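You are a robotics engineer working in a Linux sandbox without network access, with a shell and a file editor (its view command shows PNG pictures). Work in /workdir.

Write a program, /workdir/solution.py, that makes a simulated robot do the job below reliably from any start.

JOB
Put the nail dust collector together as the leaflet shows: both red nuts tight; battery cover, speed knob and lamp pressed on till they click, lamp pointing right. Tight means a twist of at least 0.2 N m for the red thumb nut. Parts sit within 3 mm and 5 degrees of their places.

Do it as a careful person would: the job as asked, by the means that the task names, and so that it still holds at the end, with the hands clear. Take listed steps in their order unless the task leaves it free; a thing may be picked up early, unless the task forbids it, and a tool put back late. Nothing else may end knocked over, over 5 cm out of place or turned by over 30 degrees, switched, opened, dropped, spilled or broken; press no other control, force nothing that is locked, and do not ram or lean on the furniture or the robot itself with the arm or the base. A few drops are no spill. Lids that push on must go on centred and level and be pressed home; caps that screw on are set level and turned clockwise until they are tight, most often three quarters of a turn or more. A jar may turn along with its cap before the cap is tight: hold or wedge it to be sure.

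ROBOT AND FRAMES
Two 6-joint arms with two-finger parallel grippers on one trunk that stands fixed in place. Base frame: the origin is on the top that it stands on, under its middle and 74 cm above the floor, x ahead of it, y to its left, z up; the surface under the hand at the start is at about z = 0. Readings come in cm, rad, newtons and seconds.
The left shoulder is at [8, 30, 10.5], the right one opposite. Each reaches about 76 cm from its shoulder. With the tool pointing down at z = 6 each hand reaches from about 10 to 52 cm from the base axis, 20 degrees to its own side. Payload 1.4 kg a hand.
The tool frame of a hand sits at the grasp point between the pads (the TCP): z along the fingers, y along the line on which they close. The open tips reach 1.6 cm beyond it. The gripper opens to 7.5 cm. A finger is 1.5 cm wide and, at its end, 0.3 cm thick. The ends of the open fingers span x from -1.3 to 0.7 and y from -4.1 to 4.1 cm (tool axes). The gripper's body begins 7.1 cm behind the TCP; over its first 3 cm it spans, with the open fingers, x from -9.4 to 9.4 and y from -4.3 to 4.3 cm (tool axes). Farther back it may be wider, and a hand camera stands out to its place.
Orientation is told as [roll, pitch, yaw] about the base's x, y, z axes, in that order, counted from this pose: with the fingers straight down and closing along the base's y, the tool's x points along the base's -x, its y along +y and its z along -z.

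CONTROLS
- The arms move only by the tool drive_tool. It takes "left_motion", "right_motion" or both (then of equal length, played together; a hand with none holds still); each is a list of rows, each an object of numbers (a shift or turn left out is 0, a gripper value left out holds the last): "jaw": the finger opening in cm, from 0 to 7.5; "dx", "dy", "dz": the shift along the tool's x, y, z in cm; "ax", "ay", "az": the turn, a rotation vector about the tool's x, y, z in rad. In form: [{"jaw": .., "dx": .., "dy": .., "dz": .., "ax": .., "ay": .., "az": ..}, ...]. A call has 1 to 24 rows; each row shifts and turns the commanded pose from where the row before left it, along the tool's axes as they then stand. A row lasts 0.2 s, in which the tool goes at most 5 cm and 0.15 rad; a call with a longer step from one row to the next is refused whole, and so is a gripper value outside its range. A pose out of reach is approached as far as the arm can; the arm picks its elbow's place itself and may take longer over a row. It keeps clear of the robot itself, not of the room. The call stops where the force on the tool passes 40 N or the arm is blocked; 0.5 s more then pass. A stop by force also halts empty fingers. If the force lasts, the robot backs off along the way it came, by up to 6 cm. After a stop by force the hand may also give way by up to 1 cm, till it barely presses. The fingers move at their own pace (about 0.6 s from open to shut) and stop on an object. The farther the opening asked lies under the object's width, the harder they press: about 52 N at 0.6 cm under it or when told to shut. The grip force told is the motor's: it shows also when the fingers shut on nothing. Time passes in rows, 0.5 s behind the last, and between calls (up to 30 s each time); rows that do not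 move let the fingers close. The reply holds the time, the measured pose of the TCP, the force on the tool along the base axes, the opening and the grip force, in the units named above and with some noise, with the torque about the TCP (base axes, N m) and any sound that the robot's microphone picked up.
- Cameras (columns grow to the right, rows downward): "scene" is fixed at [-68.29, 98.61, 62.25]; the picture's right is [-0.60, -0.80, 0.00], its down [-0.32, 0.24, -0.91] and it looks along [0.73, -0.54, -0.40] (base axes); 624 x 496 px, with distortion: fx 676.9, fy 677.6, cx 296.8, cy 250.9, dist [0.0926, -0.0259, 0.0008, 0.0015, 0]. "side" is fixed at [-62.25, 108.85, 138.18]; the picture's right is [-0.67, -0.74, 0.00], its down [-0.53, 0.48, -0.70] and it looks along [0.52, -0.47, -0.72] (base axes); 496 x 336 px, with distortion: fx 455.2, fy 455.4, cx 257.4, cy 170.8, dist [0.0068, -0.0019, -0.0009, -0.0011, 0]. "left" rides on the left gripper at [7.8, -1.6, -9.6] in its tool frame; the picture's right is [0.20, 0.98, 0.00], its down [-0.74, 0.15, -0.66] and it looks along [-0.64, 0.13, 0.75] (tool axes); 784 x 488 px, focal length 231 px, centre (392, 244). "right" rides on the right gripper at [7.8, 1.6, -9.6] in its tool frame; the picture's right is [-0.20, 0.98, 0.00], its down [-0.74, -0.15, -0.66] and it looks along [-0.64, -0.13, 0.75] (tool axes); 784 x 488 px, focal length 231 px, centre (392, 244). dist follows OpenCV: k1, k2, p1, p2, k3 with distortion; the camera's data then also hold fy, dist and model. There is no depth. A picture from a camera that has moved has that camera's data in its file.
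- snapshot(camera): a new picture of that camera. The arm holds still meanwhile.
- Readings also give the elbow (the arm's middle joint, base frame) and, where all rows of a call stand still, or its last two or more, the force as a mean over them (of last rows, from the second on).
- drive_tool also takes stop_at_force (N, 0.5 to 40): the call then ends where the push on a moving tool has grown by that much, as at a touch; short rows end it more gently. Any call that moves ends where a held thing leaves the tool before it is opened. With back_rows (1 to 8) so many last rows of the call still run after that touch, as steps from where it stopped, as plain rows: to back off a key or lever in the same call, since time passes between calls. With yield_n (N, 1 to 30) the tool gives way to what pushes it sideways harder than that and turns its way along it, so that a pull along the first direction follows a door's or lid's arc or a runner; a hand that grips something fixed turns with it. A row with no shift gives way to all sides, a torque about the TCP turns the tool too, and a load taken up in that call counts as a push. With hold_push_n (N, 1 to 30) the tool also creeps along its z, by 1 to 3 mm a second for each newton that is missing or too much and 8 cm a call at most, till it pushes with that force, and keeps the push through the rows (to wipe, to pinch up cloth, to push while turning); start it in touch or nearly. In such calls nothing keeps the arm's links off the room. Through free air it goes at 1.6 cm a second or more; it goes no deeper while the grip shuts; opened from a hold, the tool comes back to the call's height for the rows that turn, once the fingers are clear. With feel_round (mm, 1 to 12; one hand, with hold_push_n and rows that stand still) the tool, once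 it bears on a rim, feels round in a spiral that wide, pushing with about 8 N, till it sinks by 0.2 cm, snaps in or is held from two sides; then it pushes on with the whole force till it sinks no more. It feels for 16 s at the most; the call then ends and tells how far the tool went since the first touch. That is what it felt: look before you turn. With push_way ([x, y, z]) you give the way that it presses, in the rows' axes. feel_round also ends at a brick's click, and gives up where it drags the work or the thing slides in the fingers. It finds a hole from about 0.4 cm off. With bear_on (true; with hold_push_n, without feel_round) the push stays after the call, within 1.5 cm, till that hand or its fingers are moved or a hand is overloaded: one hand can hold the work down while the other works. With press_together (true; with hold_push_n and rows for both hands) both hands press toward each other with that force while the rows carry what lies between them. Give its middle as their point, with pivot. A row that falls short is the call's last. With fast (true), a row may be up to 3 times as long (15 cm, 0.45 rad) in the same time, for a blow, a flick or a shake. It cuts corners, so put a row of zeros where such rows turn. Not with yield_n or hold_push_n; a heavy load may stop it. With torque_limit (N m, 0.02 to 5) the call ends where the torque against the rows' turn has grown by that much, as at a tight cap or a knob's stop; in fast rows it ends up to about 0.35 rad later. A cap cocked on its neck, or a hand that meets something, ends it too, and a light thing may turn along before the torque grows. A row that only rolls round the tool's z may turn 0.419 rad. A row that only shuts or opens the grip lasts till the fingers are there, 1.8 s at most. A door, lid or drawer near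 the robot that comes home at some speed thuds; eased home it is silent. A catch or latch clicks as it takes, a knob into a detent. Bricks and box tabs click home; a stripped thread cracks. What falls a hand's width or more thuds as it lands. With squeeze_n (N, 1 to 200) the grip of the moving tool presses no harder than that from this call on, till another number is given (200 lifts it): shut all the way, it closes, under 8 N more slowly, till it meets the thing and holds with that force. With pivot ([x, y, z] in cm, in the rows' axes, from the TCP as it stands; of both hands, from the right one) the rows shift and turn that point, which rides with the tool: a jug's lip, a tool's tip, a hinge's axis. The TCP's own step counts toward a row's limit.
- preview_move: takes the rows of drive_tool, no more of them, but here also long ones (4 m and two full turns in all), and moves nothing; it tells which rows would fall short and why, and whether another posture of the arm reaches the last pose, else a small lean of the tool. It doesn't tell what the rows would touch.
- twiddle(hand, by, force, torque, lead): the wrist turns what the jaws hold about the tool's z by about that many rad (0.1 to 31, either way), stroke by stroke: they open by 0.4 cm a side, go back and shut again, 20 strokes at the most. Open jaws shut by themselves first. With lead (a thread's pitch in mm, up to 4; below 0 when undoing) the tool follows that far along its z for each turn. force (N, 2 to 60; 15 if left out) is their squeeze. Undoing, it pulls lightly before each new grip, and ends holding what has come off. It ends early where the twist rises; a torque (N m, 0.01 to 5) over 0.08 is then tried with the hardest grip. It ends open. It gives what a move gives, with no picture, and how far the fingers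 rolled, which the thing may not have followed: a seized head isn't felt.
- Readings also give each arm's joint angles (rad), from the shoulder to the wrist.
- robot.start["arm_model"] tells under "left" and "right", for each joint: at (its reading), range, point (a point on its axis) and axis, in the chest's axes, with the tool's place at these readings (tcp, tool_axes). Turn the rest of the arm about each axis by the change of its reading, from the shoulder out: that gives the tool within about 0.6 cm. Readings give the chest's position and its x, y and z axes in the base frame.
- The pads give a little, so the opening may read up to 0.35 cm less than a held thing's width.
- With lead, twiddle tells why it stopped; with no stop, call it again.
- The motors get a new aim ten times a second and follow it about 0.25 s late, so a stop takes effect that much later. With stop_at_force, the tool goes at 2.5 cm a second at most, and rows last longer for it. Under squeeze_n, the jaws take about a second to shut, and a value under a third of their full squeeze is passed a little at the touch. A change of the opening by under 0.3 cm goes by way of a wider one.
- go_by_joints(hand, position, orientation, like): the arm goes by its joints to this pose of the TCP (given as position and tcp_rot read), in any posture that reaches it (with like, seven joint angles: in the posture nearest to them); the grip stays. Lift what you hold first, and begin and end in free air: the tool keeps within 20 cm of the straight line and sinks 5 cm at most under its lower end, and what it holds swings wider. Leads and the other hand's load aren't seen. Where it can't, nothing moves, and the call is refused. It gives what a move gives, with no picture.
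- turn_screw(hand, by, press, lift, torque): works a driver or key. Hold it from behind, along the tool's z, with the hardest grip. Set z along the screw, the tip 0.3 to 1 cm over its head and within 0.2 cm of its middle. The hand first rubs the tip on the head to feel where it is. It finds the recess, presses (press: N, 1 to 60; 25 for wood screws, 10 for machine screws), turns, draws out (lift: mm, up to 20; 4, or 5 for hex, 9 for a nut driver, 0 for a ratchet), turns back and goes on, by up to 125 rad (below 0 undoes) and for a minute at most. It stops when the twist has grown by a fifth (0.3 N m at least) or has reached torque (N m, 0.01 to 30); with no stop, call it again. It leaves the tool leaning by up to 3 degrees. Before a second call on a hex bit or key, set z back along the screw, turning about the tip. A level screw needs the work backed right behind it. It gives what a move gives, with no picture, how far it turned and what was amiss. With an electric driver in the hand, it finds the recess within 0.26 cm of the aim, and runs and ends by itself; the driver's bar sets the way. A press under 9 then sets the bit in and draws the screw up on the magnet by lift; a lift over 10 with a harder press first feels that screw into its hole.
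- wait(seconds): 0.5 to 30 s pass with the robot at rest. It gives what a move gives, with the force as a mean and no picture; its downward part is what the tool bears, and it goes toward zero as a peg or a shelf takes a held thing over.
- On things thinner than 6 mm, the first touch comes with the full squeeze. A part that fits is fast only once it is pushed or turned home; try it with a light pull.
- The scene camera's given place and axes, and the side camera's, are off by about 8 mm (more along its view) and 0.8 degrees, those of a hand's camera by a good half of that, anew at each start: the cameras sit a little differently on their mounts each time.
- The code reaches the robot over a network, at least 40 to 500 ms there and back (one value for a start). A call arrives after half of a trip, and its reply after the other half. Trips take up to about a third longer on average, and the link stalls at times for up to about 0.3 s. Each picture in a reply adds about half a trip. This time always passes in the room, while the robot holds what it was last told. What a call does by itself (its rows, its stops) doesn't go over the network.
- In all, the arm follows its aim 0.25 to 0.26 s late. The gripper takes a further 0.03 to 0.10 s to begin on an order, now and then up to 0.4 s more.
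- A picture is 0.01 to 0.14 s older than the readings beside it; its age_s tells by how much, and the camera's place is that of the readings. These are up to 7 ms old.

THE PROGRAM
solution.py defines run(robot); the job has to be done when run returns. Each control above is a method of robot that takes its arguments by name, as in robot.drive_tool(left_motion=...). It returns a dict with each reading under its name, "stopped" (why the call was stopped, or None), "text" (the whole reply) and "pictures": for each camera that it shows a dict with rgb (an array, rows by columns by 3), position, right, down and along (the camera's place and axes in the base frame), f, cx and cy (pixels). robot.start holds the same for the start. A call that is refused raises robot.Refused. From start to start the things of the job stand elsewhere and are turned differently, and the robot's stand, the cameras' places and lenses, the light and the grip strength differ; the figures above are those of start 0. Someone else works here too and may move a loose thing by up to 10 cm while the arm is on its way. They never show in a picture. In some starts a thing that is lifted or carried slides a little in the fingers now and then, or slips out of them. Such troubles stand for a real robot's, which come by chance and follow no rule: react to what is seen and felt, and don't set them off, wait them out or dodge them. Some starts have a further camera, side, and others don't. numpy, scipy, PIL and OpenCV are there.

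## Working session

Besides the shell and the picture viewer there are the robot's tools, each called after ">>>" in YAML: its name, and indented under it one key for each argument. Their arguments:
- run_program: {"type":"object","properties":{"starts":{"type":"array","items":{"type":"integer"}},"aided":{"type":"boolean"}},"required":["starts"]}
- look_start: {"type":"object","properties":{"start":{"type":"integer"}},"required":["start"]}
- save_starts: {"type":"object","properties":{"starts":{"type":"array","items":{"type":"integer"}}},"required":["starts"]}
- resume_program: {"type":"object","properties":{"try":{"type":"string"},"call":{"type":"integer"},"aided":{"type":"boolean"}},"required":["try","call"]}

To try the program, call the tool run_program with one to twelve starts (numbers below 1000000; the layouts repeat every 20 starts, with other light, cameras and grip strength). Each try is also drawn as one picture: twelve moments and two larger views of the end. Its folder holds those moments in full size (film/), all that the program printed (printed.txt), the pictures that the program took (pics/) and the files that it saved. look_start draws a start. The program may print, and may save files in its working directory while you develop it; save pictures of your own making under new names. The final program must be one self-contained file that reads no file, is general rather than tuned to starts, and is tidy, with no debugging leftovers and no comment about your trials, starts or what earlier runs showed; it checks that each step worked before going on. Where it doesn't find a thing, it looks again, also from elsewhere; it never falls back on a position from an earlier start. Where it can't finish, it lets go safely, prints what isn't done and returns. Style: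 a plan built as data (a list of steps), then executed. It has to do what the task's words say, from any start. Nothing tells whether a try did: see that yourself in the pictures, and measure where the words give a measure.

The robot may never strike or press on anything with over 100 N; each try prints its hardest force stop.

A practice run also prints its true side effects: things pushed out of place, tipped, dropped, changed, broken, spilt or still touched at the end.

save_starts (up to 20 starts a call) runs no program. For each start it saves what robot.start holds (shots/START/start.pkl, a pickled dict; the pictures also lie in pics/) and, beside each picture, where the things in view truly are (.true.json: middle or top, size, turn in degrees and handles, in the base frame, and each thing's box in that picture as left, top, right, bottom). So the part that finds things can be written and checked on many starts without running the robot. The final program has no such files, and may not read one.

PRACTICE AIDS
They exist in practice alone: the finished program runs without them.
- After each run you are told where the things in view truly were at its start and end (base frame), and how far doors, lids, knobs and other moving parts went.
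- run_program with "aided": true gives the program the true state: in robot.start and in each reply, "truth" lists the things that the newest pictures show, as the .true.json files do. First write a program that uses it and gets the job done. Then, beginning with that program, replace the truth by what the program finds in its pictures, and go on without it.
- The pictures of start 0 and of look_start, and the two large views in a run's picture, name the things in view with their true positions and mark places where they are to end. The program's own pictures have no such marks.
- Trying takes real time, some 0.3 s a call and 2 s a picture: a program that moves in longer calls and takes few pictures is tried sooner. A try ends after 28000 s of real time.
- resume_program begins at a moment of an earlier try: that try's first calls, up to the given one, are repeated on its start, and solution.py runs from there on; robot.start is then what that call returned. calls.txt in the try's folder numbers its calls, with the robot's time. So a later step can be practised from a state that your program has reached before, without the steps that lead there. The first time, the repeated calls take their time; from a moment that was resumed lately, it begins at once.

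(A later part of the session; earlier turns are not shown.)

```bash
cd /workdir; python3 -c "
import json,pickle
for s in range(20):
    d=pickle.load(open(f'shots/{s}/start.pkl','rb'))
    print('START',s,list(d['pictures']),d['left_position'],d['right_position'],d['chest position'], d['pictures']['scene']['position'],d['pictures']['scene']['rgb'].shape,d['pictures']['left']['rgb'].shape,d['pictures']['left']['f'])
    seen={}
    for c in d['pictures']:
        for t in json.load(open(f'shots/{s}/pics/000_{c}.true.json'))['things']:
            seen.setdefault((t['name'],tuple(t['centre'])),[t,[]])
            if 'box' in t: seen[(t['name'],tuple(t['centre']))][1].append(c[:2])
    for (n,c),(t,cs) in sorted(seen.items()):
        print('   ',n.ljust(24),c,t['size'],t['yaw'],','.join(cs),{k:v for k,v in t.items() if k not in ('name','centre','size','yaw','box','tilt','foot_top_z')} or '')
"; python3 -c "
import cv2,scipy,numpy;print(cv2.__version__,scipy.__version__,numpy.__version__)
import pkgutil;print([m.name for m in pkgutil.iter_modules() if 'site-packages' in str(m.module_finder)])"; which gcc g++ cc clang
```

```text
START 0 ['scene', 'right', 'left', 'side'] [39.68, 29.66, 11.67] [39.64, -29.67, 12.22] [-0.0, -0.01, 10.5] [-68.29  98.61  62.25] (496, 624, 3) (488, 784, 3) 230.6
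    battery cover            (38.4, -16.9, 0.9) [4.4, 7.7, 1.7] -79.0 sc,ri,si 
    battery pack             (39.6, -6.0, 1.2) [3.6, 7.0, 2.3] -130.0 sc,ri,si 
    clip-on lamp             (24.9, -14.6, 4.9) [6.7, 3.4, 9.8] -42.0 sc,si 
    dust brush               (7.6, -14.9, 3.4) [3.6, 3.6, 6.8] -162.0 sc,si 
    dust collector housing   (29.5, 27.4, 4.8) [33.2, 20.0, 9.6] 85.0 sc,le,si 
    dust collector leaflet   (57.6, 19.5, 13.3) [42.0, 19.3, 26.5] -82.0 sc,ri,le,si 
    fan unit                 (16.3, 0.2, 2.0) [14.2, 8.8, 4.0] 140.0 sc,si 
    metal grille             (49.1, 60.6, 0.9) [21.4, 13.4, 1.8] 158.0 sc,le,si 
    pleated filter           (19.4, 57.0, 1.3) [20.4, 12.4, 2.5] -152.0 sc,le,si 
    red thumb nut            (28.1, -22.3, 0.8) [2.6, 2.6, 1.6] 95.0 sc,si 
    red thumb nut            (38.5, -33.2, 0.8) [2.6, 2.6, 1.6] 54.0 sc,ri,si 
    wrist rest               (58.2, -13.6, 1.7) [22.2, 4.8, 3.4] -165.0 sc,ri,le,si 
START 1 ['scene', 'right', 'left', 'side'] [39.66, 29.66, 11.69] [39.72, -29.67, 12.2] [-0.01, 0.02, 10.51] [-54.62 -75.3   52.58] (496, 624, 3) (488, 784, 3) 230.6
    battery cover            (37.4, -12.3, 0.9) [4.4, 7.7, 1.7] 75.0 ri,si 
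    battery pack             (22.2, -25.7, 1.2) [3.6, 7.0, 2.3] -78.0 sc,si 
    clip-on lamp             (43.7, -26.9, 4.9) [6.7, 3.4, 9.8] -12.0 sc,ri,si 
    dust brush               (51.5, -33.1, 3.4) [3.6, 3.6, 6.8] -72.0 sc,ri,si 
    dust collector housing   (37.7, 23.0, 4.8) [33.2, 20.0, 9.6] -86.0 sc,le,si 
    dust collector leaflet   (63.1, 18.8, 13.3) [42.0, 19.3, 26.5] -90.0 sc,ri,le,si 
    fan unit                 (21.2, -11.6, 2.0) [14.2, 8.8, 4.0] -168.0 sc,si 
    metal grille             (51.4, 56.1, 0.9) [21.4, 13.4, 1.8] -38.0 sc,le,si 
    pleated filter           (20.7, 50.1, 1.3) [20.4, 12.4, 2.5] -177.0 sc,le,si 
    red thumb nut            (14.1, 14.0, 0.8) [2.6, 2.6, 1.6] -74.0 sc,si 
    red thumb nut            (65.1, -7.3, 0.8) [2.6, 2.6, 1.6] -32.0 sc 
    speed knob               (36.6, -1.4, 0.9) [2.6, 2.6, 1.7] -129.0 sc,ri 
    wrist rest               (49.3, -11.5, 1.7) [22.2, 4.8, 3.4] -90.0 sc,ri,le,si 
START 2 ['scene', 'right', 'left', 'side'] [39.66, 29.65, 11.7] [19.1, -52.86, 12.17] [-0.01, 0.02, 10.51] [-27.75 -93.38  35.71] (496, 624, 3) (488, 784, 3) 230.6
    battery cover            (36.8, -47.0, 0.9) [4.4, 7.7, 1.7] -93.0 sc,ri,si 
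    battery pack             (11.5, -50.5, 1.2) [3.6, 7.0, 2.3] 26.0 sc,ri,si 
    clip-on lamp             (28.7, -49.2, 4.9) [6.7, 3.4, 9.8] 96.0 sc,ri,si 
    dust brush               (30.7, -65.5, 3.4) [3.6, 3.6, 6.8] 46.0 sc 
    dust collector housing   (26.1, -6.3, 4.8) [33.2, 20.0, 9.6] -16.0 sc,ri,le,si 
    dust collector leaflet   (59.0, -10.2, 13.3) [42.0, 19.3, 26.5] -94.0 sc,ri,le,si 
    fan unit                 (28.6, -32.7, 2.0) [14.2, 8.8, 4.0] -88.0 sc,ri,si 
    metal grille             (55.3, 27.9, 0.9) [21.4, 13.4, 1.8] -150.0 sc,le,si 
    pleated filter           (24.2, 27.0, 1.3) [20.4, 12.4, 2.5] -96.0 sc,le,si 
    red thumb nut            (17.9, -39.2, 0.8) [2.6, 2.6, 1.6] -109.0 sc,ri,si 
    red thumb nut            (21.0, -53.5, 0.8) [2.6, 2.6, 1.6] -26.0 sc,ri,si 
    sealed red polish bottle (-17.4, -62.3, 3.6) [3.0, 3.0, 7.2] -180.0 si 
    sealed teal polish bottle (-17.4, -69.3, 3.6) [3.0, 3.0, 7.2] -169.0 si 
    sealed white polish bottle (-17.4, -76.3, 2.9) [2.4, 2.4, 5.7] -158.0 si 
    speed knob               (39.1, -34.7, 0.9) [2.6, 2.6, 1.7] 18.0 sc,ri,si 
    wrist rest               (57.1, -49.1, 1.7) [22.2, 4.8, 3.4] -114.0 sc,ri,si 
START 3 ['scene', 'right', 'left', 'side'] [39.76, 29.63, 10.5] [39.28, -29.68, 12.37] [-0.01, -0.0, 10.5] [-22.36 -73.43  46.33] (496, 624, 3) (488, 784, 3) 230.6
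    battery cover            (38.3, -27.3, 0.9) [4.4, 7.7, 1.7] -81.0 sc,ri,si 
    battery pack             (23.6, -32.1, 1.2) [3.6, 7.0, 2.3] -3.0 sc,si 
    clip-on lamp             (37.6, -42.0, 4.9) [6.7, 3.4, 9.8] 157.0 sc,ri,si 
    dust brush               (46.1, -25.7, 3.4) [3.6, 3.6, 6.8] -85.0 sc,ri,si 
    dust collector housing   (24.7, 5.4, 4.8) [33.2, 20.0, 9.6] 176.0 sc,ri,le,si 
    dust collector leaflet   (61.0, 14.8, 13.3) [42.0, 19.3, 26.5] -92.0 sc,ri,le,si 
    fan unit                 (17.5, -19.1, 2.0) [14.2, 8.8, 4.0] -10.0 sc,si 
    metal grille             (48.7, 53.0, 0.9) [21.4, 13.4, 1.8] 135.0 sc,le,si 
    pleated filter           (22.7, 28.8, 1.3) [20.4, 12.4, 2.5] -1.0 sc,le,si 
    red thumb nut            (29.9, -21.5, 0.8) [2.6, 2.6, 1.6] 161.0 sc,ri,si 
    red thumb nut            (38.0, -12.0, 0.8) [2.6, 2.6, 1.6] -60.0 sc,ri 
    speed knob               (40.2, -20.1, 0.9) [2.6, 2.6, 1.7] 52.0 sc,ri,si 
    wrist rest               (55.2, -21.2, 1.7) [22.2, 4.8, 3.4] 90.0 sc,ri,le,si 
START 4 ['scene', 'right', 'left', 'side'] [39.25, 29.64, 11.75] [39.7, -29.63, 12.18] [-0.0, 0.0, 10.5] [ 28.98 106.06  54.9 ] (496, 624, 3) (488, 784, 3) 230.6
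    battery cover            (44.8, -33.4, 0.9) [4.4, 7.7, 1.7] -144.0 sc,ri,si 
    battery pack             (33.5, -30.1, 1.2) [3.6, 7.0, 2.3] 80.0 sc,ri,si 
    clip-on lamp             (28.1, -40.5, 4.9) [6.7, 3.4, 9.8] -174.0 sc,ri,si 
    dust brush               (16.0, 3.4, 3.4) [3.6, 3.6, 6.8] 139.0 sc,si 
    dust collector housing   (33.1, 23.5, 4.8) [33.2, 20.0, 9.6] 4.0 sc,le,si 
    dust collector leaflet   (61.9, 7.2, 13.3) [42.0, 19.3, 26.5] -90.0 sc,ri,le,si 
    fan unit                 (11.2, -12.9, 2.0) [14.2, 8.8, 4.0] 172.0 sc,si 
    metal grille             (54.2, 47.5, 0.9) [21.4, 13.4, 1.8] 169.0 sc,le,si 
    pleated filter           (26.7, 50.5, 1.3) [20.4, 12.4, 2.5] -130.0 sc,le,si 
    red thumb nut            (13.0, -33.4, 0.8) [2.6, 2.6, 1.6] 3.0 sc,si 
    red thumb nut            (32.8, -16.8, 0.8) [2.6, 2.6, 1.6] -66.0 sc,ri 
    speed knob               (44.4, -25.4, 0.9) [2.6, 2.6, 1.7] 152.0 sc,ri,si 
    wrist rest               (34.6, 3.5, 1.7) [22.2, 4.8, 3.4] 24.0 sc,ri,le,si 
START 5 ['scene', 'right', 'left', 'side'] [39.68, 29.68, 11.65] [39.63, -29.69, 12.21] [-0.0, -0.02, 10.5] [  6.5   -2.68 112.88] (496, 624, 3) (488, 784, 3) 230.6
    battery cover            (34.5, -8.1, 0.9) [4.4, 7.7, 1.7] -102.0 sc,ri,si 
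    battery pack             (17.0, -19.9, 1.2) [3.6, 7.0, 2.3] -75.0 sc,si 
    clip-on lamp             (39.2, -29.8, 4.9) [6.7, 3.4, 9.8] -158.0 sc,ri,si 
    dust brush               (13.2, 11.1, 3.4) [3.6, 3.6, 6.8] 12.0 sc,si 
    dust collector housing   (35.1, 19.6, 4.8) [33.2, 20.0, 9.6] -88.0 sc,ri,le,si 
    dust collector leaflet   (62.2, 14.3, 13.3) [42.0, 19.3, 26.5] -90.0 sc,ri,le,si 
    fan unit                 (18.8, -7.6, 2.0) [14.2, 8.8, 4.0] -141.0 sc,si 
    metal grille             (45.2, 60.5, 0.9) [21.4, 13.4, 1.8] -63.0 sc,le,si 
    pleated filter           (17.9, 50.6, 1.3) [20.4, 12.4, 2.5] -18.0 sc,le,si 
    red thumb nut            (49.1, 16.8, 0.8) [2.6, 2.6, 1.6] -140.0 sc,si 
    red thumb nut            (62.8, -14.1, 0.8) [2.6, 2.6, 1.6] -16.0 sc,si 
    speed knob               (41.2, -1.0, 0.9) [2.6, 2.6, 1.7] -29.0 sc,ri,si 
    wrist rest               (48.3, -11.1, 1.7) [22.2, 4.8, 3.4] -92.0 sc,ri,si 
START 6 ['scene', 'right', 'left', 'side'] [39.66, 29.72, 11.72] [39.68, -29.7, 12.2] [-0.01, -0.01, 10.51] [-104.13  173.96  105.42] (496, 624, 3) (488, 784, 3) 230.6
    battery cover            (33.2, -20.0, 0.9) [4.4, 7.7, 1.7] -84.0 sc,ri,si 
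    battery pack             (22.4, -27.1, 1.2) [3.6, 7.0, 2.3] 16.0 sc,si 
    clip-on lamp             (36.2, -29.1, 4.9) [6.7, 3.4, 9.8] -100.0 sc,ri,si 
    dust brush               (54.2, -7.2, 3.4) [3.6, 3.6, 6.8] -45.0 sc,ri,le 
    dust collector housing   (31.9, 21.2, 4.8) [33.2, 20.0, 9.6] -104.0 sc,le,si 
    dust collector leaflet   (62.9, 20.3, 13.3) [42.0, 19.3, 26.5] -89.0 sc,ri,le,si 
    fan unit                 (17.2, -7.9, 2.0) [14.2, 8.8, 4.0] -104.0 sc,si 
    metal grille             (58.4, 56.2, 0.9) [21.4, 13.4, 1.8] -66.0 sc,le,si 
    pleated filter           (21.6, 54.8, 1.3) [20.4, 12.4, 2.5] 134.0 sc,le,si 
    red thumb nut            (36.6, -5.9, 0.8) [2.6, 2.6, 1.6] 56.0 ri,si 
    red thumb nut            (43.1, -2.2, 0.8) [2.6, 2.6, 1.6] -155.0 ri,si 
    speed knob               (36.0, -0.5, 0.9) [2.6, 2.6, 1.7] 104.0 ri,si 
    wrist rest               (49.1, -23.2, 1.7) [22.2, 4.8, 3.4] -73.0 sc,ri,si 
START 7 ['scene', 'right', 'left', 'side'] [39.59, 29.64, 11.71] [39.67, -29.69, 12.21] [0.01, 0.01, 10.49] [-18.79  40.74 148.47] (496, 624, 3) (488, 784, 3) 230.6
    battery cover            (37.7, -12.9, 0.9) [4.4, 7.7, 1.7] -114.0 sc,ri,si 
    battery pack             (16.7, -28.7, 1.2) [3.6, 7.0, 2.3] 104.0 sc,si 
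    clip-on lamp             (28.1, -17.6, 4.9) [6.7, 3.4, 9.8] 82.0 sc,si 
    dust brush               (37.7, 2.3, 3.4) [3.6, 3.6, 6.8] -22.0 sc 
    dust collector housing   (32.9, 24.5, 4.8) [33.2, 20.0, 9.6] -91.0 sc,le,si 
    dust collector leaflet   (60.5, 23.2, 13.3) [42.0, 19.3, 26.5] -83.0 sc,ri,le,si 
    fan unit                 (21.8, -2.3, 2.0) [14.2, 8.8, 4.0] -109.0 sc,si 
    metal grille             (46.7, 60.7, 0.9) [21.4, 13.4, 1.8] 155.0 sc,le,si 
    pleated filter           (8.7, 48.3, 1.3) [20.4, 12.4, 2.5] 66.0 sc,si 
    red thumb nut            (16.3, 16.4, 0.8) [2.6, 2.6, 1.6] -109.0 sc,si 
    red thumb nut            (36.8, -20.4, 0.8) [2.6, 2.6, 1.6] -114.0 sc,ri,si 
    speed knob               (39.0, -3.6, 0.9) [2.6, 2.6, 1.7] -73.0 sc,ri,si 
    wrist rest               (60.3, -15.9, 1.7) [22.2, 4.8, 3.4] 82.0 sc,ri,le,si 
START 8 ['scene', 'right', 'left', 'side'] [39.64, 29.69, 11.68] [39.63, -29.68, 12.24] [-0.0, 0.0, 10.5] [-29.69 -52.42  56.11] (496, 624, 3) (488, 784, 3) 230.6
    battery cover            (40.2, -21.4, 0.9) [4.4, 7.7, 1.7] -125.0 sc,ri,si 
    battery pack             (28.4, -27.1, 1.2) [3.6, 7.0, 2.3] 78.0 sc,ri,si 
    clip-on lamp             (44.1, -32.9, 4.9) [6.7, 3.4, 9.8] 8.0 sc,ri,si 
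    dust brush               (47.7, -1.4, 3.4) [3.6, 3.6, 6.8] 82.0 sc,ri,le 
    dust collector housing   (29.3, 18.7, 4.8) [33.2, 20.0, 9.6] -86.0 sc,le,si 
    dust collector leaflet   (62.8, 18.8, 13.3) [42.0, 19.3, 26.5] -92.0 sc,ri,le,si 
    fan unit                 (27.2, -8.8, 2.0) [14.2, 8.8, 4.0] -89.0 sc,si 
    metal grille             (41.0, 55.1, 0.9) [21.4, 13.4, 1.8] -125.0 sc,le,si 
    pleated filter           (13.3, 49.5, 1.3) [20.4, 12.4, 2.5] 71.0 sc,si 
    red thumb nut            (9.9, -0.5, 0.8) [2.6, 2.6, 1.6] -115.0 sc,si 
    red thumb nut            (19.3, -9.1, 0.8) [2.6, 2.6, 1.6] 1.0 sc,si 
    speed knob               (43.5, -6.9, 0.9) [2.6, 2.6, 1.7] -104.0 sc,ri 
    wrist rest               (60.6, -16.3, 1.7) [22.2, 4.8, 3.4] -48.0 sc,ri,le,si 
START 9 ['scene', 'right', 'left', 'side'] [39.66, 29.65, 11.3] [39.81, -29.68, 12.21] [-0.01, 0.0, 10.51] [ 26.16 -95.2   53.97] (496, 624, 3) (488, 784, 3) 230.6
    battery cover            (34.6, -40.3, 0.9) [4.4, 7.7, 1.7] -78.0 sc,ri,si 
    battery pack             (31.0, -16.1, 1.2) [3.6, 7.0, 2.3] -88.0 sc,ri,si 
    clip-on lamp             (20.4, -49.1, 4.9) [6.7, 3.4, 9.8] -37.0 sc 
    dust brush               (34.0, -48.6, 3.4) [3.6, 3.6, 6.8] -156.0 sc,ri,si 
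    dust collector housing   (23.8, 4.2, 4.8) [33.2, 20.0, 9.6] -4.0 sc,ri,le,si 
    dust collector leaflet   (62.7, 0.7, 13.3) [42.0, 19.3, 26.5] -89.0 sc,ri,le,si 
    fan unit                 (20.5, -29.4, 2.0) [14.2, 8.8, 4.0] -89.0 sc,si 
    metal grille             (58.2, 33.1, 0.9) [21.4, 13.4, 1.8] 172.0 sc,le,si 
    pleated filter           (30.5, 32.1, 1.3) [20.4, 12.4, 2.5] -52.0 sc,le,si 
    red thumb nut            (46.4, 8.0, 0.8) [2.6, 2.6, 1.6] 6.0 sc,le 
    red thumb nut            (60.8, -29.5, 0.8) [2.6, 2.6, 1.6] 23.0 sc,ri,si 
    speed knob               (39.4, -31.8, 0.9) [2.6, 2.6, 1.7] -64.0 sc,ri,si 
    wrist rest               (48.6, -35.6, 1.7) [22.2, 4.8, 3.4] -94.0 sc,ri,si 
START 10 ['scene', 'right', 'left', 'side'] [39.77, 29.62, 10.92] [16.01, -54.02, 12.79] [0.01, -0.0, 10.49] [  36.89 -114.63   51.01] (496, 624, 3) (488, 784, 3) 230.6
    battery cover            (39.5, -59.5, 0.9) [4.4, 7.7, 1.7] -62.0 sc,ri,si 
    battery pack             (21.6, -67.6, 1.2) [3.6, 7.0, 2.3] 177.0 sc,ri,si 
    clip-on lamp             (24.4, -58.2, 4.9) [6.7, 3.4, 9.8] 88.0 sc,ri,si 
    dust brush               (52.3, -65.6, 3.4) [3.6, 3.6, 6.8] -10.0 sc,si 
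    dust collector housing   (26.4, -17.9, 4.8) [33.2, 20.0, 9.6] -76.0 sc,ri,si 
    fan unit                 (22.1, -44.1, 2.0) [14.2, 8.8, 4.0] 178.0 sc,ri,si 
    metal grille             (57.5, 13.1, 0.9) [21.4, 13.4, 1.8] 165.0 sc,ri,le,si 
    pleated filter           (31.1, 12.6, 1.3) [20.4, 12.4, 2.5] -168.0 sc,le,si 
    red thumb nut            (31.4, -55.0, 0.8) [2.6, 2.6, 1.6] 51.0 sc,ri 
    red thumb nut            (47.9, -25.7, 0.8) [2.6, 2.6, 1.6] -137.0 sc,ri,si 
    speed knob               (7.4, -47.6, 0.9) [2.6, 2.6, 1.7] -156.0 sc,ri,si 
    wrist rest               (57.0, -55.0, 1.7) [22.2, 4.8, 3.4] -17.0 sc,ri,si 
START 11 ['scene', 'right', 'left', 'side'] [39.85, 29.66, 11.07] [19.25, -52.61, 12.19] [0.01, -0.01, 10.5] [-32.3   62.23  45.25] (496, 624, 3) (488, 784, 3) 230.6
    battery cover            (28.2, -49.5, 0.9) [4.4, 7.7, 1.7] -67.0 sc,ri,si 
    battery pack             (59.0, -50.4, 1.2) [3.6, 7.0, 2.3] -135.0 sc,ri,si 
    clip-on lamp             (39.6, -53.7, 4.9) [6.7, 3.4, 9.8] 78.0 sc,ri,si 
    dust brush               (35.8, -31.6, 3.4) [3.6, 3.6, 6.8] -78.0 sc,ri,si 
    dust collector housing   (36.3, -7.2, 4.8) [33.2, 20.0, 9.6] -95.0 sc,ri,le,si 
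    dust collector leaflet   (63.0, -8.2, 13.3) [42.0, 19.3, 26.5] -91.0 sc,ri,le,si 
    fan unit                 (22.0, -34.5, 2.0) [14.2, 8.8, 4.0] 13.0 sc,ri,si 
    metal grille             (56.6, 24.6, 0.9) [21.4, 13.4, 1.8] -180.0 sc,le,si 
    pleated filter           (26.5, 31.8, 1.3) [20.4, 12.4, 2.5] -100.0 sc,le,si 
    red thumb nut            (16.2, -15.7, 0.8) [2.6, 2.6, 1.6] -14.0 sc,si 
    red thumb nut            (27.5, -60.6, 0.8) [2.6, 2.6, 1.6] 177.0 sc,ri,si 
    speed knob               (41.8, -38.1, 0.9) [2.6, 2.6, 1.7] -79.0 si 
    wrist rest               (48.7, -39.2, 1.7) [22.2, 4.8, 3.4] -91.0 sc,ri,si 
START 12 ['scene', 'right', 'left', 'side'] [39.64, 29.66, 11.71] [39.56, -29.67, 12.28] [-0.01, 0.0, 10.49] [ -14.61 -100.2    48.93] (496, 624, 3) (488, 784, 3) 230.6
    battery cover            (20.7, -49.8, 0.9) [4.4, 7.7, 1.7] 0.0 sc,si 
    battery pack             (39.7, -63.5, 1.2) [3.6, 7.0, 2.3] 22.0 sc,ri,si 
    clip-on lamp             (27.5, -59.3, 4.9) [6.7, 3.4, 9.8] -70.0 sc,si 
    dust brush               (11.6, -46.2, 3.4) [3.6, 3.6, 6.8] -118.0 sc,si 
    dust collector housing   (25.7, -5.4, 4.8) [33.2, 20.0, 9.6] -161.0 sc,ri,le,si 
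    dust collector leaflet   (61.1, -11.1, 13.3) [42.0, 19.3, 26.5] -88.0 sc,ri,le,si 
    fan unit                 (20.4, -34.6, 2.0) [14.2, 8.8, 4.0] 92.0 sc,si 
    metal grille             (53.4, 28.9, 0.9) [21.4, 13.4, 1.8] -170.0 sc,le,si 
    pleated filter           (26.8, 24.5, 1.3) [20.4, 12.4, 2.5] 50.0 sc,le,si 
    red thumb nut            (35.2, -31.5, 0.8) [2.6, 2.6, 1.6] 10.0 sc,ri,si 
    red thumb nut            (52.6, -54.4, 0.8) [2.6, 2.6, 1.6] -69.0 sc,ri,si 
    speed knob               (29.3, -39.8, 0.9) [2.6, 2.6, 1.7] -110.0 sc,ri,si 
    wrist rest               (45.7, -44.5, 1.7) [22.2, 4.8, 3.4] -3.0 sc,ri,si 
START 13 ['scene', 'right', 'left', 'side'] [39.81, 29.69, 10.42] [18.93, -62.77, 12.14] [-0.0, -0.0, 10.5] [-32.61  44.67  60.09] (496, 624, 3) (488, 784, 3) 230.6
    battery cover            (36.2, -47.6, 0.9) [4.4, 7.7, 1.7] -154.0 sc,ri,si 
    battery pack             (8.4, -63.6, 1.2) [3.6, 7.0, 2.3] 29.0 sc,ri,si 
    clip-on lamp             (53.6, -60.2, 4.9) [6.7, 3.4, 9.8] 74.0 sc,ri,si 
    dust brush               (47.7, -15.4, 3.4) [3.6, 3.6, 6.8] 55.0 sc,si 
    dust collector housing   (31.0, -20.6, 4.8) [33.2, 20.0, 9.6] -90.0 sc,ri,si 
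    fan unit                 (13.0, -49.0, 2.0) [14.2, 8.8, 4.0] 95.0 sc,ri,si 
    metal grille             (43.9, 13.1, 0.9) [21.4, 13.4, 1.8] -86.0 sc,le,si 
    pleated filter           (20.7, 11.5, 1.3) [20.4, 12.4, 2.5] 4.0 sc,si 
    red thumb nut            (16.4, -31.8, 0.8) [2.6, 2.6, 1.6] -141.0 sc,si 
    red thumb nut            (28.8, -61.9, 0.8) [2.6, 2.6, 1.6] -180.0 sc,ri,si 
    sealed pink polish bottle (-23.6, -72.3, 3.6) [3.0, 3.0, 7.2] 158.0 si 
    sealed red polish bottle (-17.4, -72.3, 3.6) [3.0, 3.0, 7.2] -180.0 si 
    sealed teal polish bottle (-17.4, -79.3, 3.6) [3.0, 3.0, 7.2] -169.0 si 
    sealed white polish bottle (-17.4, -86.3, 2.9) [2.4, 2.4, 5.7] -158.0 si 
    speed knob               (21.8, -44.1, 0.9) [2.6, 2.6, 1.7] -17.0 sc,ri,si 
    wrist rest               (55.6, -49.1, 1.7) [22.2, 4.8, 3.4] 17.0 sc,si 
START 14 ['scene', 'right', 'left', 'side'] [39.55, 29.65, 11.91] [39.76, -29.71, 12.41] [-0.0, 0.02, 10.5] [  5.02  27.95 115.71] (496, 624, 3) (488, 784, 3) 230.6
    battery cover            (34.8, -14.7, 0.9) [4.4, 7.7, 1.7] -108.0 sc,ri,si 
    battery pack             (18.2, -23.5, 1.2) [3.6, 7.0, 2.3] -149.0 sc,si 
    clip-on lamp             (46.2, -19.9, 4.9) [6.7, 3.4, 9.8] -105.0 sc,ri,si 
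    dust brush               (39.2, 16.0, 3.4) [3.6, 3.6, 6.8] -153.0 sc,le,si 
    dust collector housing   (23.9, 12.5, 4.8) [33.2, 20.0, 9.6] 89.0 sc,ri,le,si 
    dust collector leaflet   (62.1, 20.0, 13.3) [42.0, 19.3, 26.5] -90.0 sc,ri,le,si 
    fan unit                 (16.4, -11.9, 2.0) [14.2, 8.8, 4.0] 175.0 sc,si 
    metal grille             (49.2, 57.4, 0.9) [21.4, 13.4, 1.8] 180.0 sc,le,si 
    pleated filter           (22.9, 44.1, 1.3) [20.4, 12.4, 2.5] -29.0 sc,le,si 
    red thumb nut            (40.6, 24.6, 0.8) [2.6, 2.6, 1.6] -178.0 sc,le,si 
    red thumb nut            (46.2, 28.1, 0.8) [2.6, 2.6, 1.6] 59.0 le,si 
    speed knob               (46.7, -6.2, 0.9) [2.6, 2.6, 1.7] 163.0 sc,ri,le,si 
    wrist rest               (55.1, -14.4, 1.7) [22.2, 4.8, 3.4] -99.0 sc,ri,le,si 
START 15 ['scene', 'right', 'left', 'side'] [39.49, 29.77, 11.69] [39.69, -29.64, 12.15] [0.0, 0.01, 10.5] [-19.39 -82.66  53.83] (496, 624, 3) (488, 784, 3) 230.6
    battery cover            (38.7, -35.0, 0.9) [4.4, 7.7, 1.7] -100.0 sc,ri,si 
    battery pack             (16.5, -23.4, 1.2) [3.6, 7.0, 2.3] -142.0 sc,si 
    clip-on lamp             (58.3, -49.4, 4.9) [6.7, 3.4, 9.8] -61.0 sc,si 
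    dust brush               (40.0, -16.6, 3.4) [3.6, 3.6, 6.8] -159.0 sc,ri,si 
    dust collector housing   (26.1, 5.3, 4.8) [33.2, 20.0, 9.6] 163.0 sc,ri,le,si 
    dust collector leaflet   (62.4, -2.2, 13.3) [42.0, 19.3, 26.5] -87.0 sc,ri,le,si 
    fan unit                 (18.7, -43.9, 2.0) [14.2, 8.8, 4.0] -132.0 sc,si 
    metal grille             (48.3, 30.8, 0.9) [21.4, 13.4, 1.8] -174.0 sc,le,si 
    pleated filter           (24.3, 37.6, 1.3) [20.4, 12.4, 2.5] 174.0 sc,le,si 
    red thumb nut            (35.2, -22.5, 0.8) [2.6, 2.6, 1.6] 73.0 sc,ri,si 
    red thumb nut            (46.7, -20.7, 0.8) [2.6, 2.6, 1.6] 103.0 sc,ri,si 
    speed knob               (32.0, -28.5, 0.9) [2.6, 2.6, 1.7] -119.0 sc,ri,si 
    wrist rest               (56.5, -33.7, 1.7) [22.2, 4.8, 3.4] -172.0 sc,ri,si 
START 16 ['scene', 'right', 'left', 'side'] [39.65, 29.69, 11.78] [39.67, -29.66, 12.22] [0.01, -0.01, 10.5] [-10.15  29.05 147.2 ] (496, 624, 3) (488, 784, 3) 230.6
    battery cover            (43.6, -18.4, 0.9) [4.4, 7.7, 1.7] -54.0 sc,ri,si 
    battery pack             (19.5, -24.3, 1.2) [3.6, 7.0, 2.3] -81.0 sc,si 
    clip-on lamp             (28.8, -30.5, 4.9) [6.7, 3.4, 9.8] -27.0 sc,ri,si 
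    dust brush               (16.0, -11.1, 3.4) [3.6, 3.6, 6.8] 101.0 sc,si 
    dust collector housing   (32.5, 21.5, 4.8) [33.2, 20.0, 9.6] -90.0 sc,le,si 
    dust collector leaflet   (62.1, 20.0, 13.3) [42.0, 19.3, 26.5] -90.0 sc,ri,le,si 
    fan unit                 (30.4, -4.9, 2.0) [14.2, 8.8, 4.0] -88.0 sc,ri,si 
    metal grille             (45.2, 54.8, 0.9) [21.4, 13.4, 1.8] -93.0 sc,le,si 
    pleated filter           (19.0, 51.2, 1.3) [20.4, 12.4, 2.5] 36.0 sc,le,si 
    red thumb nut            (25.1, -18.0, 0.8) [2.6, 2.6, 1.6] -164.0 sc,si 
    red thumb nut            (47.0, 10.7, 0.8) [2.6, 2.6, 1.6] -150.0 sc 
    speed knob               (41.4, -4.6, 0.9) [2.6, 2.6, 1.7] 86.0 sc,ri 
    wrist rest               (57.2, -17.8, 1.7) [22.2, 4.8, 3.4] -61.0 sc,ri,le,si 
START 17 ['scene', 'right', 'left', 'side'] [39.7, 29.65, 11.67] [39.65, -29.65, 12.23] [-0.0, -0.01, 10.51] [-56.55 -82.02  59.85] (496, 624, 3) (488, 784, 3) 230.6
    battery cover            (39.3, -19.5, 0.9) [4.4, 7.7, 1.7] -15.0 sc,ri,si 
    battery pack             (28.3, -28.0, 1.2) [3.6, 7.0, 2.3] 151.0 sc,ri,si 
    clip-on lamp             (53.9, -28.3, 4.9) [6.7, 3.4, 9.8] -82.0 sc,ri,si 
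    dust brush               (59.7, -4.4, 3.4) [3.6, 3.6, 6.8] 57.0 sc,ri,le,si 
    dust collector housing   (35.4, 20.4, 4.8) [33.2, 20.0, 9.6] 80.0 sc,le,si 
    dust collector leaflet   (61.5, 21.8, 13.3) [42.0, 19.3, 26.5] -90.0 sc,ri,le,si 
    fan unit                 (13.1, -7.0, 2.0) [14.2, 8.8, 4.0] 90.0 sc,si 
    metal grille             (43.8, 56.7, 0.9) [21.4, 13.4, 1.8] -81.0 sc,le,si 
    pleated filter           (9.0, 53.2, 1.3) [20.4, 12.4, 2.5] -54.0 sc,si 
    red thumb nut            (11.3, -19.4, 0.8) [2.6, 2.6, 1.6] 66.0 sc,si 
    red thumb nut            (19.7, 22.6, 0.8) [2.6, 2.6, 1.6] -176.0 sc,si 
    speed knob               (33.7, -5.9, 0.9) [2.6, 2.6, 1.7] 171.0 sc,si 
    wrist rest               (49.3, -11.5, 1.7) [22.2, 4.8, 3.4] -90.0 sc,ri,le,si 
START 18 ['scene', 'right', 'left', 'side'] [39.79, 29.67, 10.86] [22.44, -50.68, 12.32] [0.01, -0.0, 10.49] [-33.65 -73.33  45.32] (496, 624, 3) (488, 784, 3) 230.6
    battery cover            (43.0, -39.7, 0.9) [4.4, 7.7, 1.7] 100.0 sc,ri,si 
    battery pack             (17.0, -42.9, 1.2) [3.6, 7.0, 2.3] 100.0 sc,ri,si 
    clip-on lamp             (44.0, -53.7, 4.9) [6.7, 3.4, 9.8] -99.0 sc,ri,si 
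    dust brush               (33.6, -26.0, 3.4) [3.6, 3.6, 6.8] -28.0 sc,ri,si 
    dust collector housing   (27.5, 0.3, 4.8) [33.2, 20.0, 9.6] 160.0 sc,ri,le,si 
    dust collector leaflet   (61.5, -0.3, 13.3) [42.0, 19.3, 26.5] -93.0 sc,ri,le,si 
    fan unit                 (19.6, -27.4, 2.0) [14.2, 8.8, 4.0] -104.0 sc,ri,si 
    metal grille             (51.2, 34.0, 0.9) [21.4, 13.4, 1.8] -8.0 sc,le,si 
    pleated filter           (24.8, 26.8, 1.3) [20.4, 12.4, 2.5] -163.0 sc,le,si 
    red thumb nut            (34.9, -48.0, 0.8) [2.6, 2.6, 1.6] -50.0 sc,ri,si 
    red thumb nut            (45.7, -23.2, 0.8) [2.6, 2.6, 1.6] -1.0 sc,ri,si 
    sealed red polish bottle (-17.4, -52.3, 3.6) [3.0, 3.0, 7.2] -180.0 si 
    sealed teal polish bottle (-17.4, -59.3, 3.6) [3.0, 3.0, 7.2] -169.0 si 
    speed knob               (30.2, -35.9, 0.9) [2.6, 2.6, 1.7] 21.0 sc,ri,si 
    wrist rest               (59.0, -36.7, 1.7) [22.2, 4.8, 3.4] -121.0 sc,ri,si 
START 19 ['scene', 'right', 'left', 'side'] [39.69, 29.7, 12.9] [18.85, -62.75, 11.77] [-0.01, -0.01, 10.5] [-27.44  96.23  54.52] (496, 624, 3) (488, 784, 3) 230.6
    battery cover            (34.3, -58.2, 0.9) [4.4, 7.7, 1.7] -88.0 sc,ri,si 
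    battery pack             (21.9, -66.0, 1.2) [3.6, 7.0, 2.3] -5.0 sc,ri,si 
    clip-on lamp             (50.5, -53.9, 4.9) [6.7, 3.4, 9.8] 129.0 sc,ri,si 
    dust brush               (31.3, -48.4, 3.4) [3.6, 3.6, 6.8] -52.0 sc,ri,si 
    dust collector housing   (27.3, -14.8, 4.8) [33.2, 20.0, 9.6] 179.0 sc,ri,si 
    fan unit                 (19.7, -48.4, 2.0) [14.2, 8.8, 4.0] 102.0 sc,ri,si 
    metal grille             (49.9, 17.9, 0.9) [21.4, 13.4, 1.8] -179.0 sc,le,si 
    pleated filter           (21.6, 12.3, 1.3) [20.4, 12.4, 2.5] 122.0 sc,si 
    red thumb nut            (37.9, -35.2, 0.8) [2.6, 2.6, 1.6] 161.0 ri 
    red thumb nut            (59.6, -54.3, 0.8) [2.6, 2.6, 1.6] -133.0 sc,ri,si 
    sealed red polish bottle (-17.4, -72.3, 3.6) [3.0, 3.0, 7.2] -180.0 sc,si 
    sealed teal polish bottle (-17.4, -79.3, 3.6) [3.0, 3.0, 7.2] -169.0 sc,si 
    speed knob               (46.7, -45.4, 0.9) [2.6, 2.6, 1.7] 105.0 sc,si 
    wrist rest               (39.9, -72.8, 1.7) [22.2, 4.8, 3.4] 13.0 sc,ri,si 
4.12.0 1.16.1 2.3.5
['OpenGL', 'PIL', 'absl', 'etils', 'fsspec', 'glfw', 'importlib_resources', 'mujoco', 'numpy', 'scipy', 'typing_extensions', 'zipp']which: no gcc in (/usr/local/sbin:/usr/local/bin:/usr/sbin:/usr/bin:/sbin:/bin)
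which: no g++ in (/usr/local/sbin:/usr/local/bin:/usr/sbin:/usr/bin:/sbin:/bin)
which: no cc in (/usr/local/sbin:/usr/local/bin:/usr/sbin:/usr/bin:/sbin:/bin)
which: no clang in (/usr/local/sbin:/usr/local/bin:/usr/sbin:/usr/bin:/sbin:/bin)
```

```bash
cd /workdir; mkdir -p v; cat > mont.py <<'E'
import cv2,numpy as np,sys
def mont(files,cols,out,scale=1.0,labels=None,gamma=1.0):
    ims=[cv2.imread(f) if isinstance(f,str) else f for f in files]
    ims=[cv2.resize(i,None,fx=scale,fy=scale,interpolation=cv2.INTER_AREA if scale<1 else cv2.INTER_CUBIC) for i in ims]
    h=max(i.shape[0] for i in ims);w=max(i.shape[1] for i in ims)
    rows=(len(ims)+cols-1)//cols
    M=np.zeros((rows*h,cols*w,3),np.uint8)
    for k,i in enumerate(ims):
        if gamma!=1: i=(255*(i/255.)**gamma).astype(np.uint8)
        r,c=divmod(k,cols);M[r*h:r*h+i.shape[0],c*w:c*w+i.shape[1]]=i
        cv2.putText(M,str(labels[k] if labels else k),(c*w+4,r*h+16),0,0.5,(0,255,255),1)
    cv2.imwrite(out,M)
E
python3 -c "
from mont import *
mont([f'shots/{s}/pics/000_scene.png' for s in range(1,10)],3,'v/a.png',labels=range(1,10))
mont([f'shots/{s}/pics/000_scene.png' for s in range(10,19)],3,'v/b.png',labels=range(10,19))
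"
```

```text
(no output)
```

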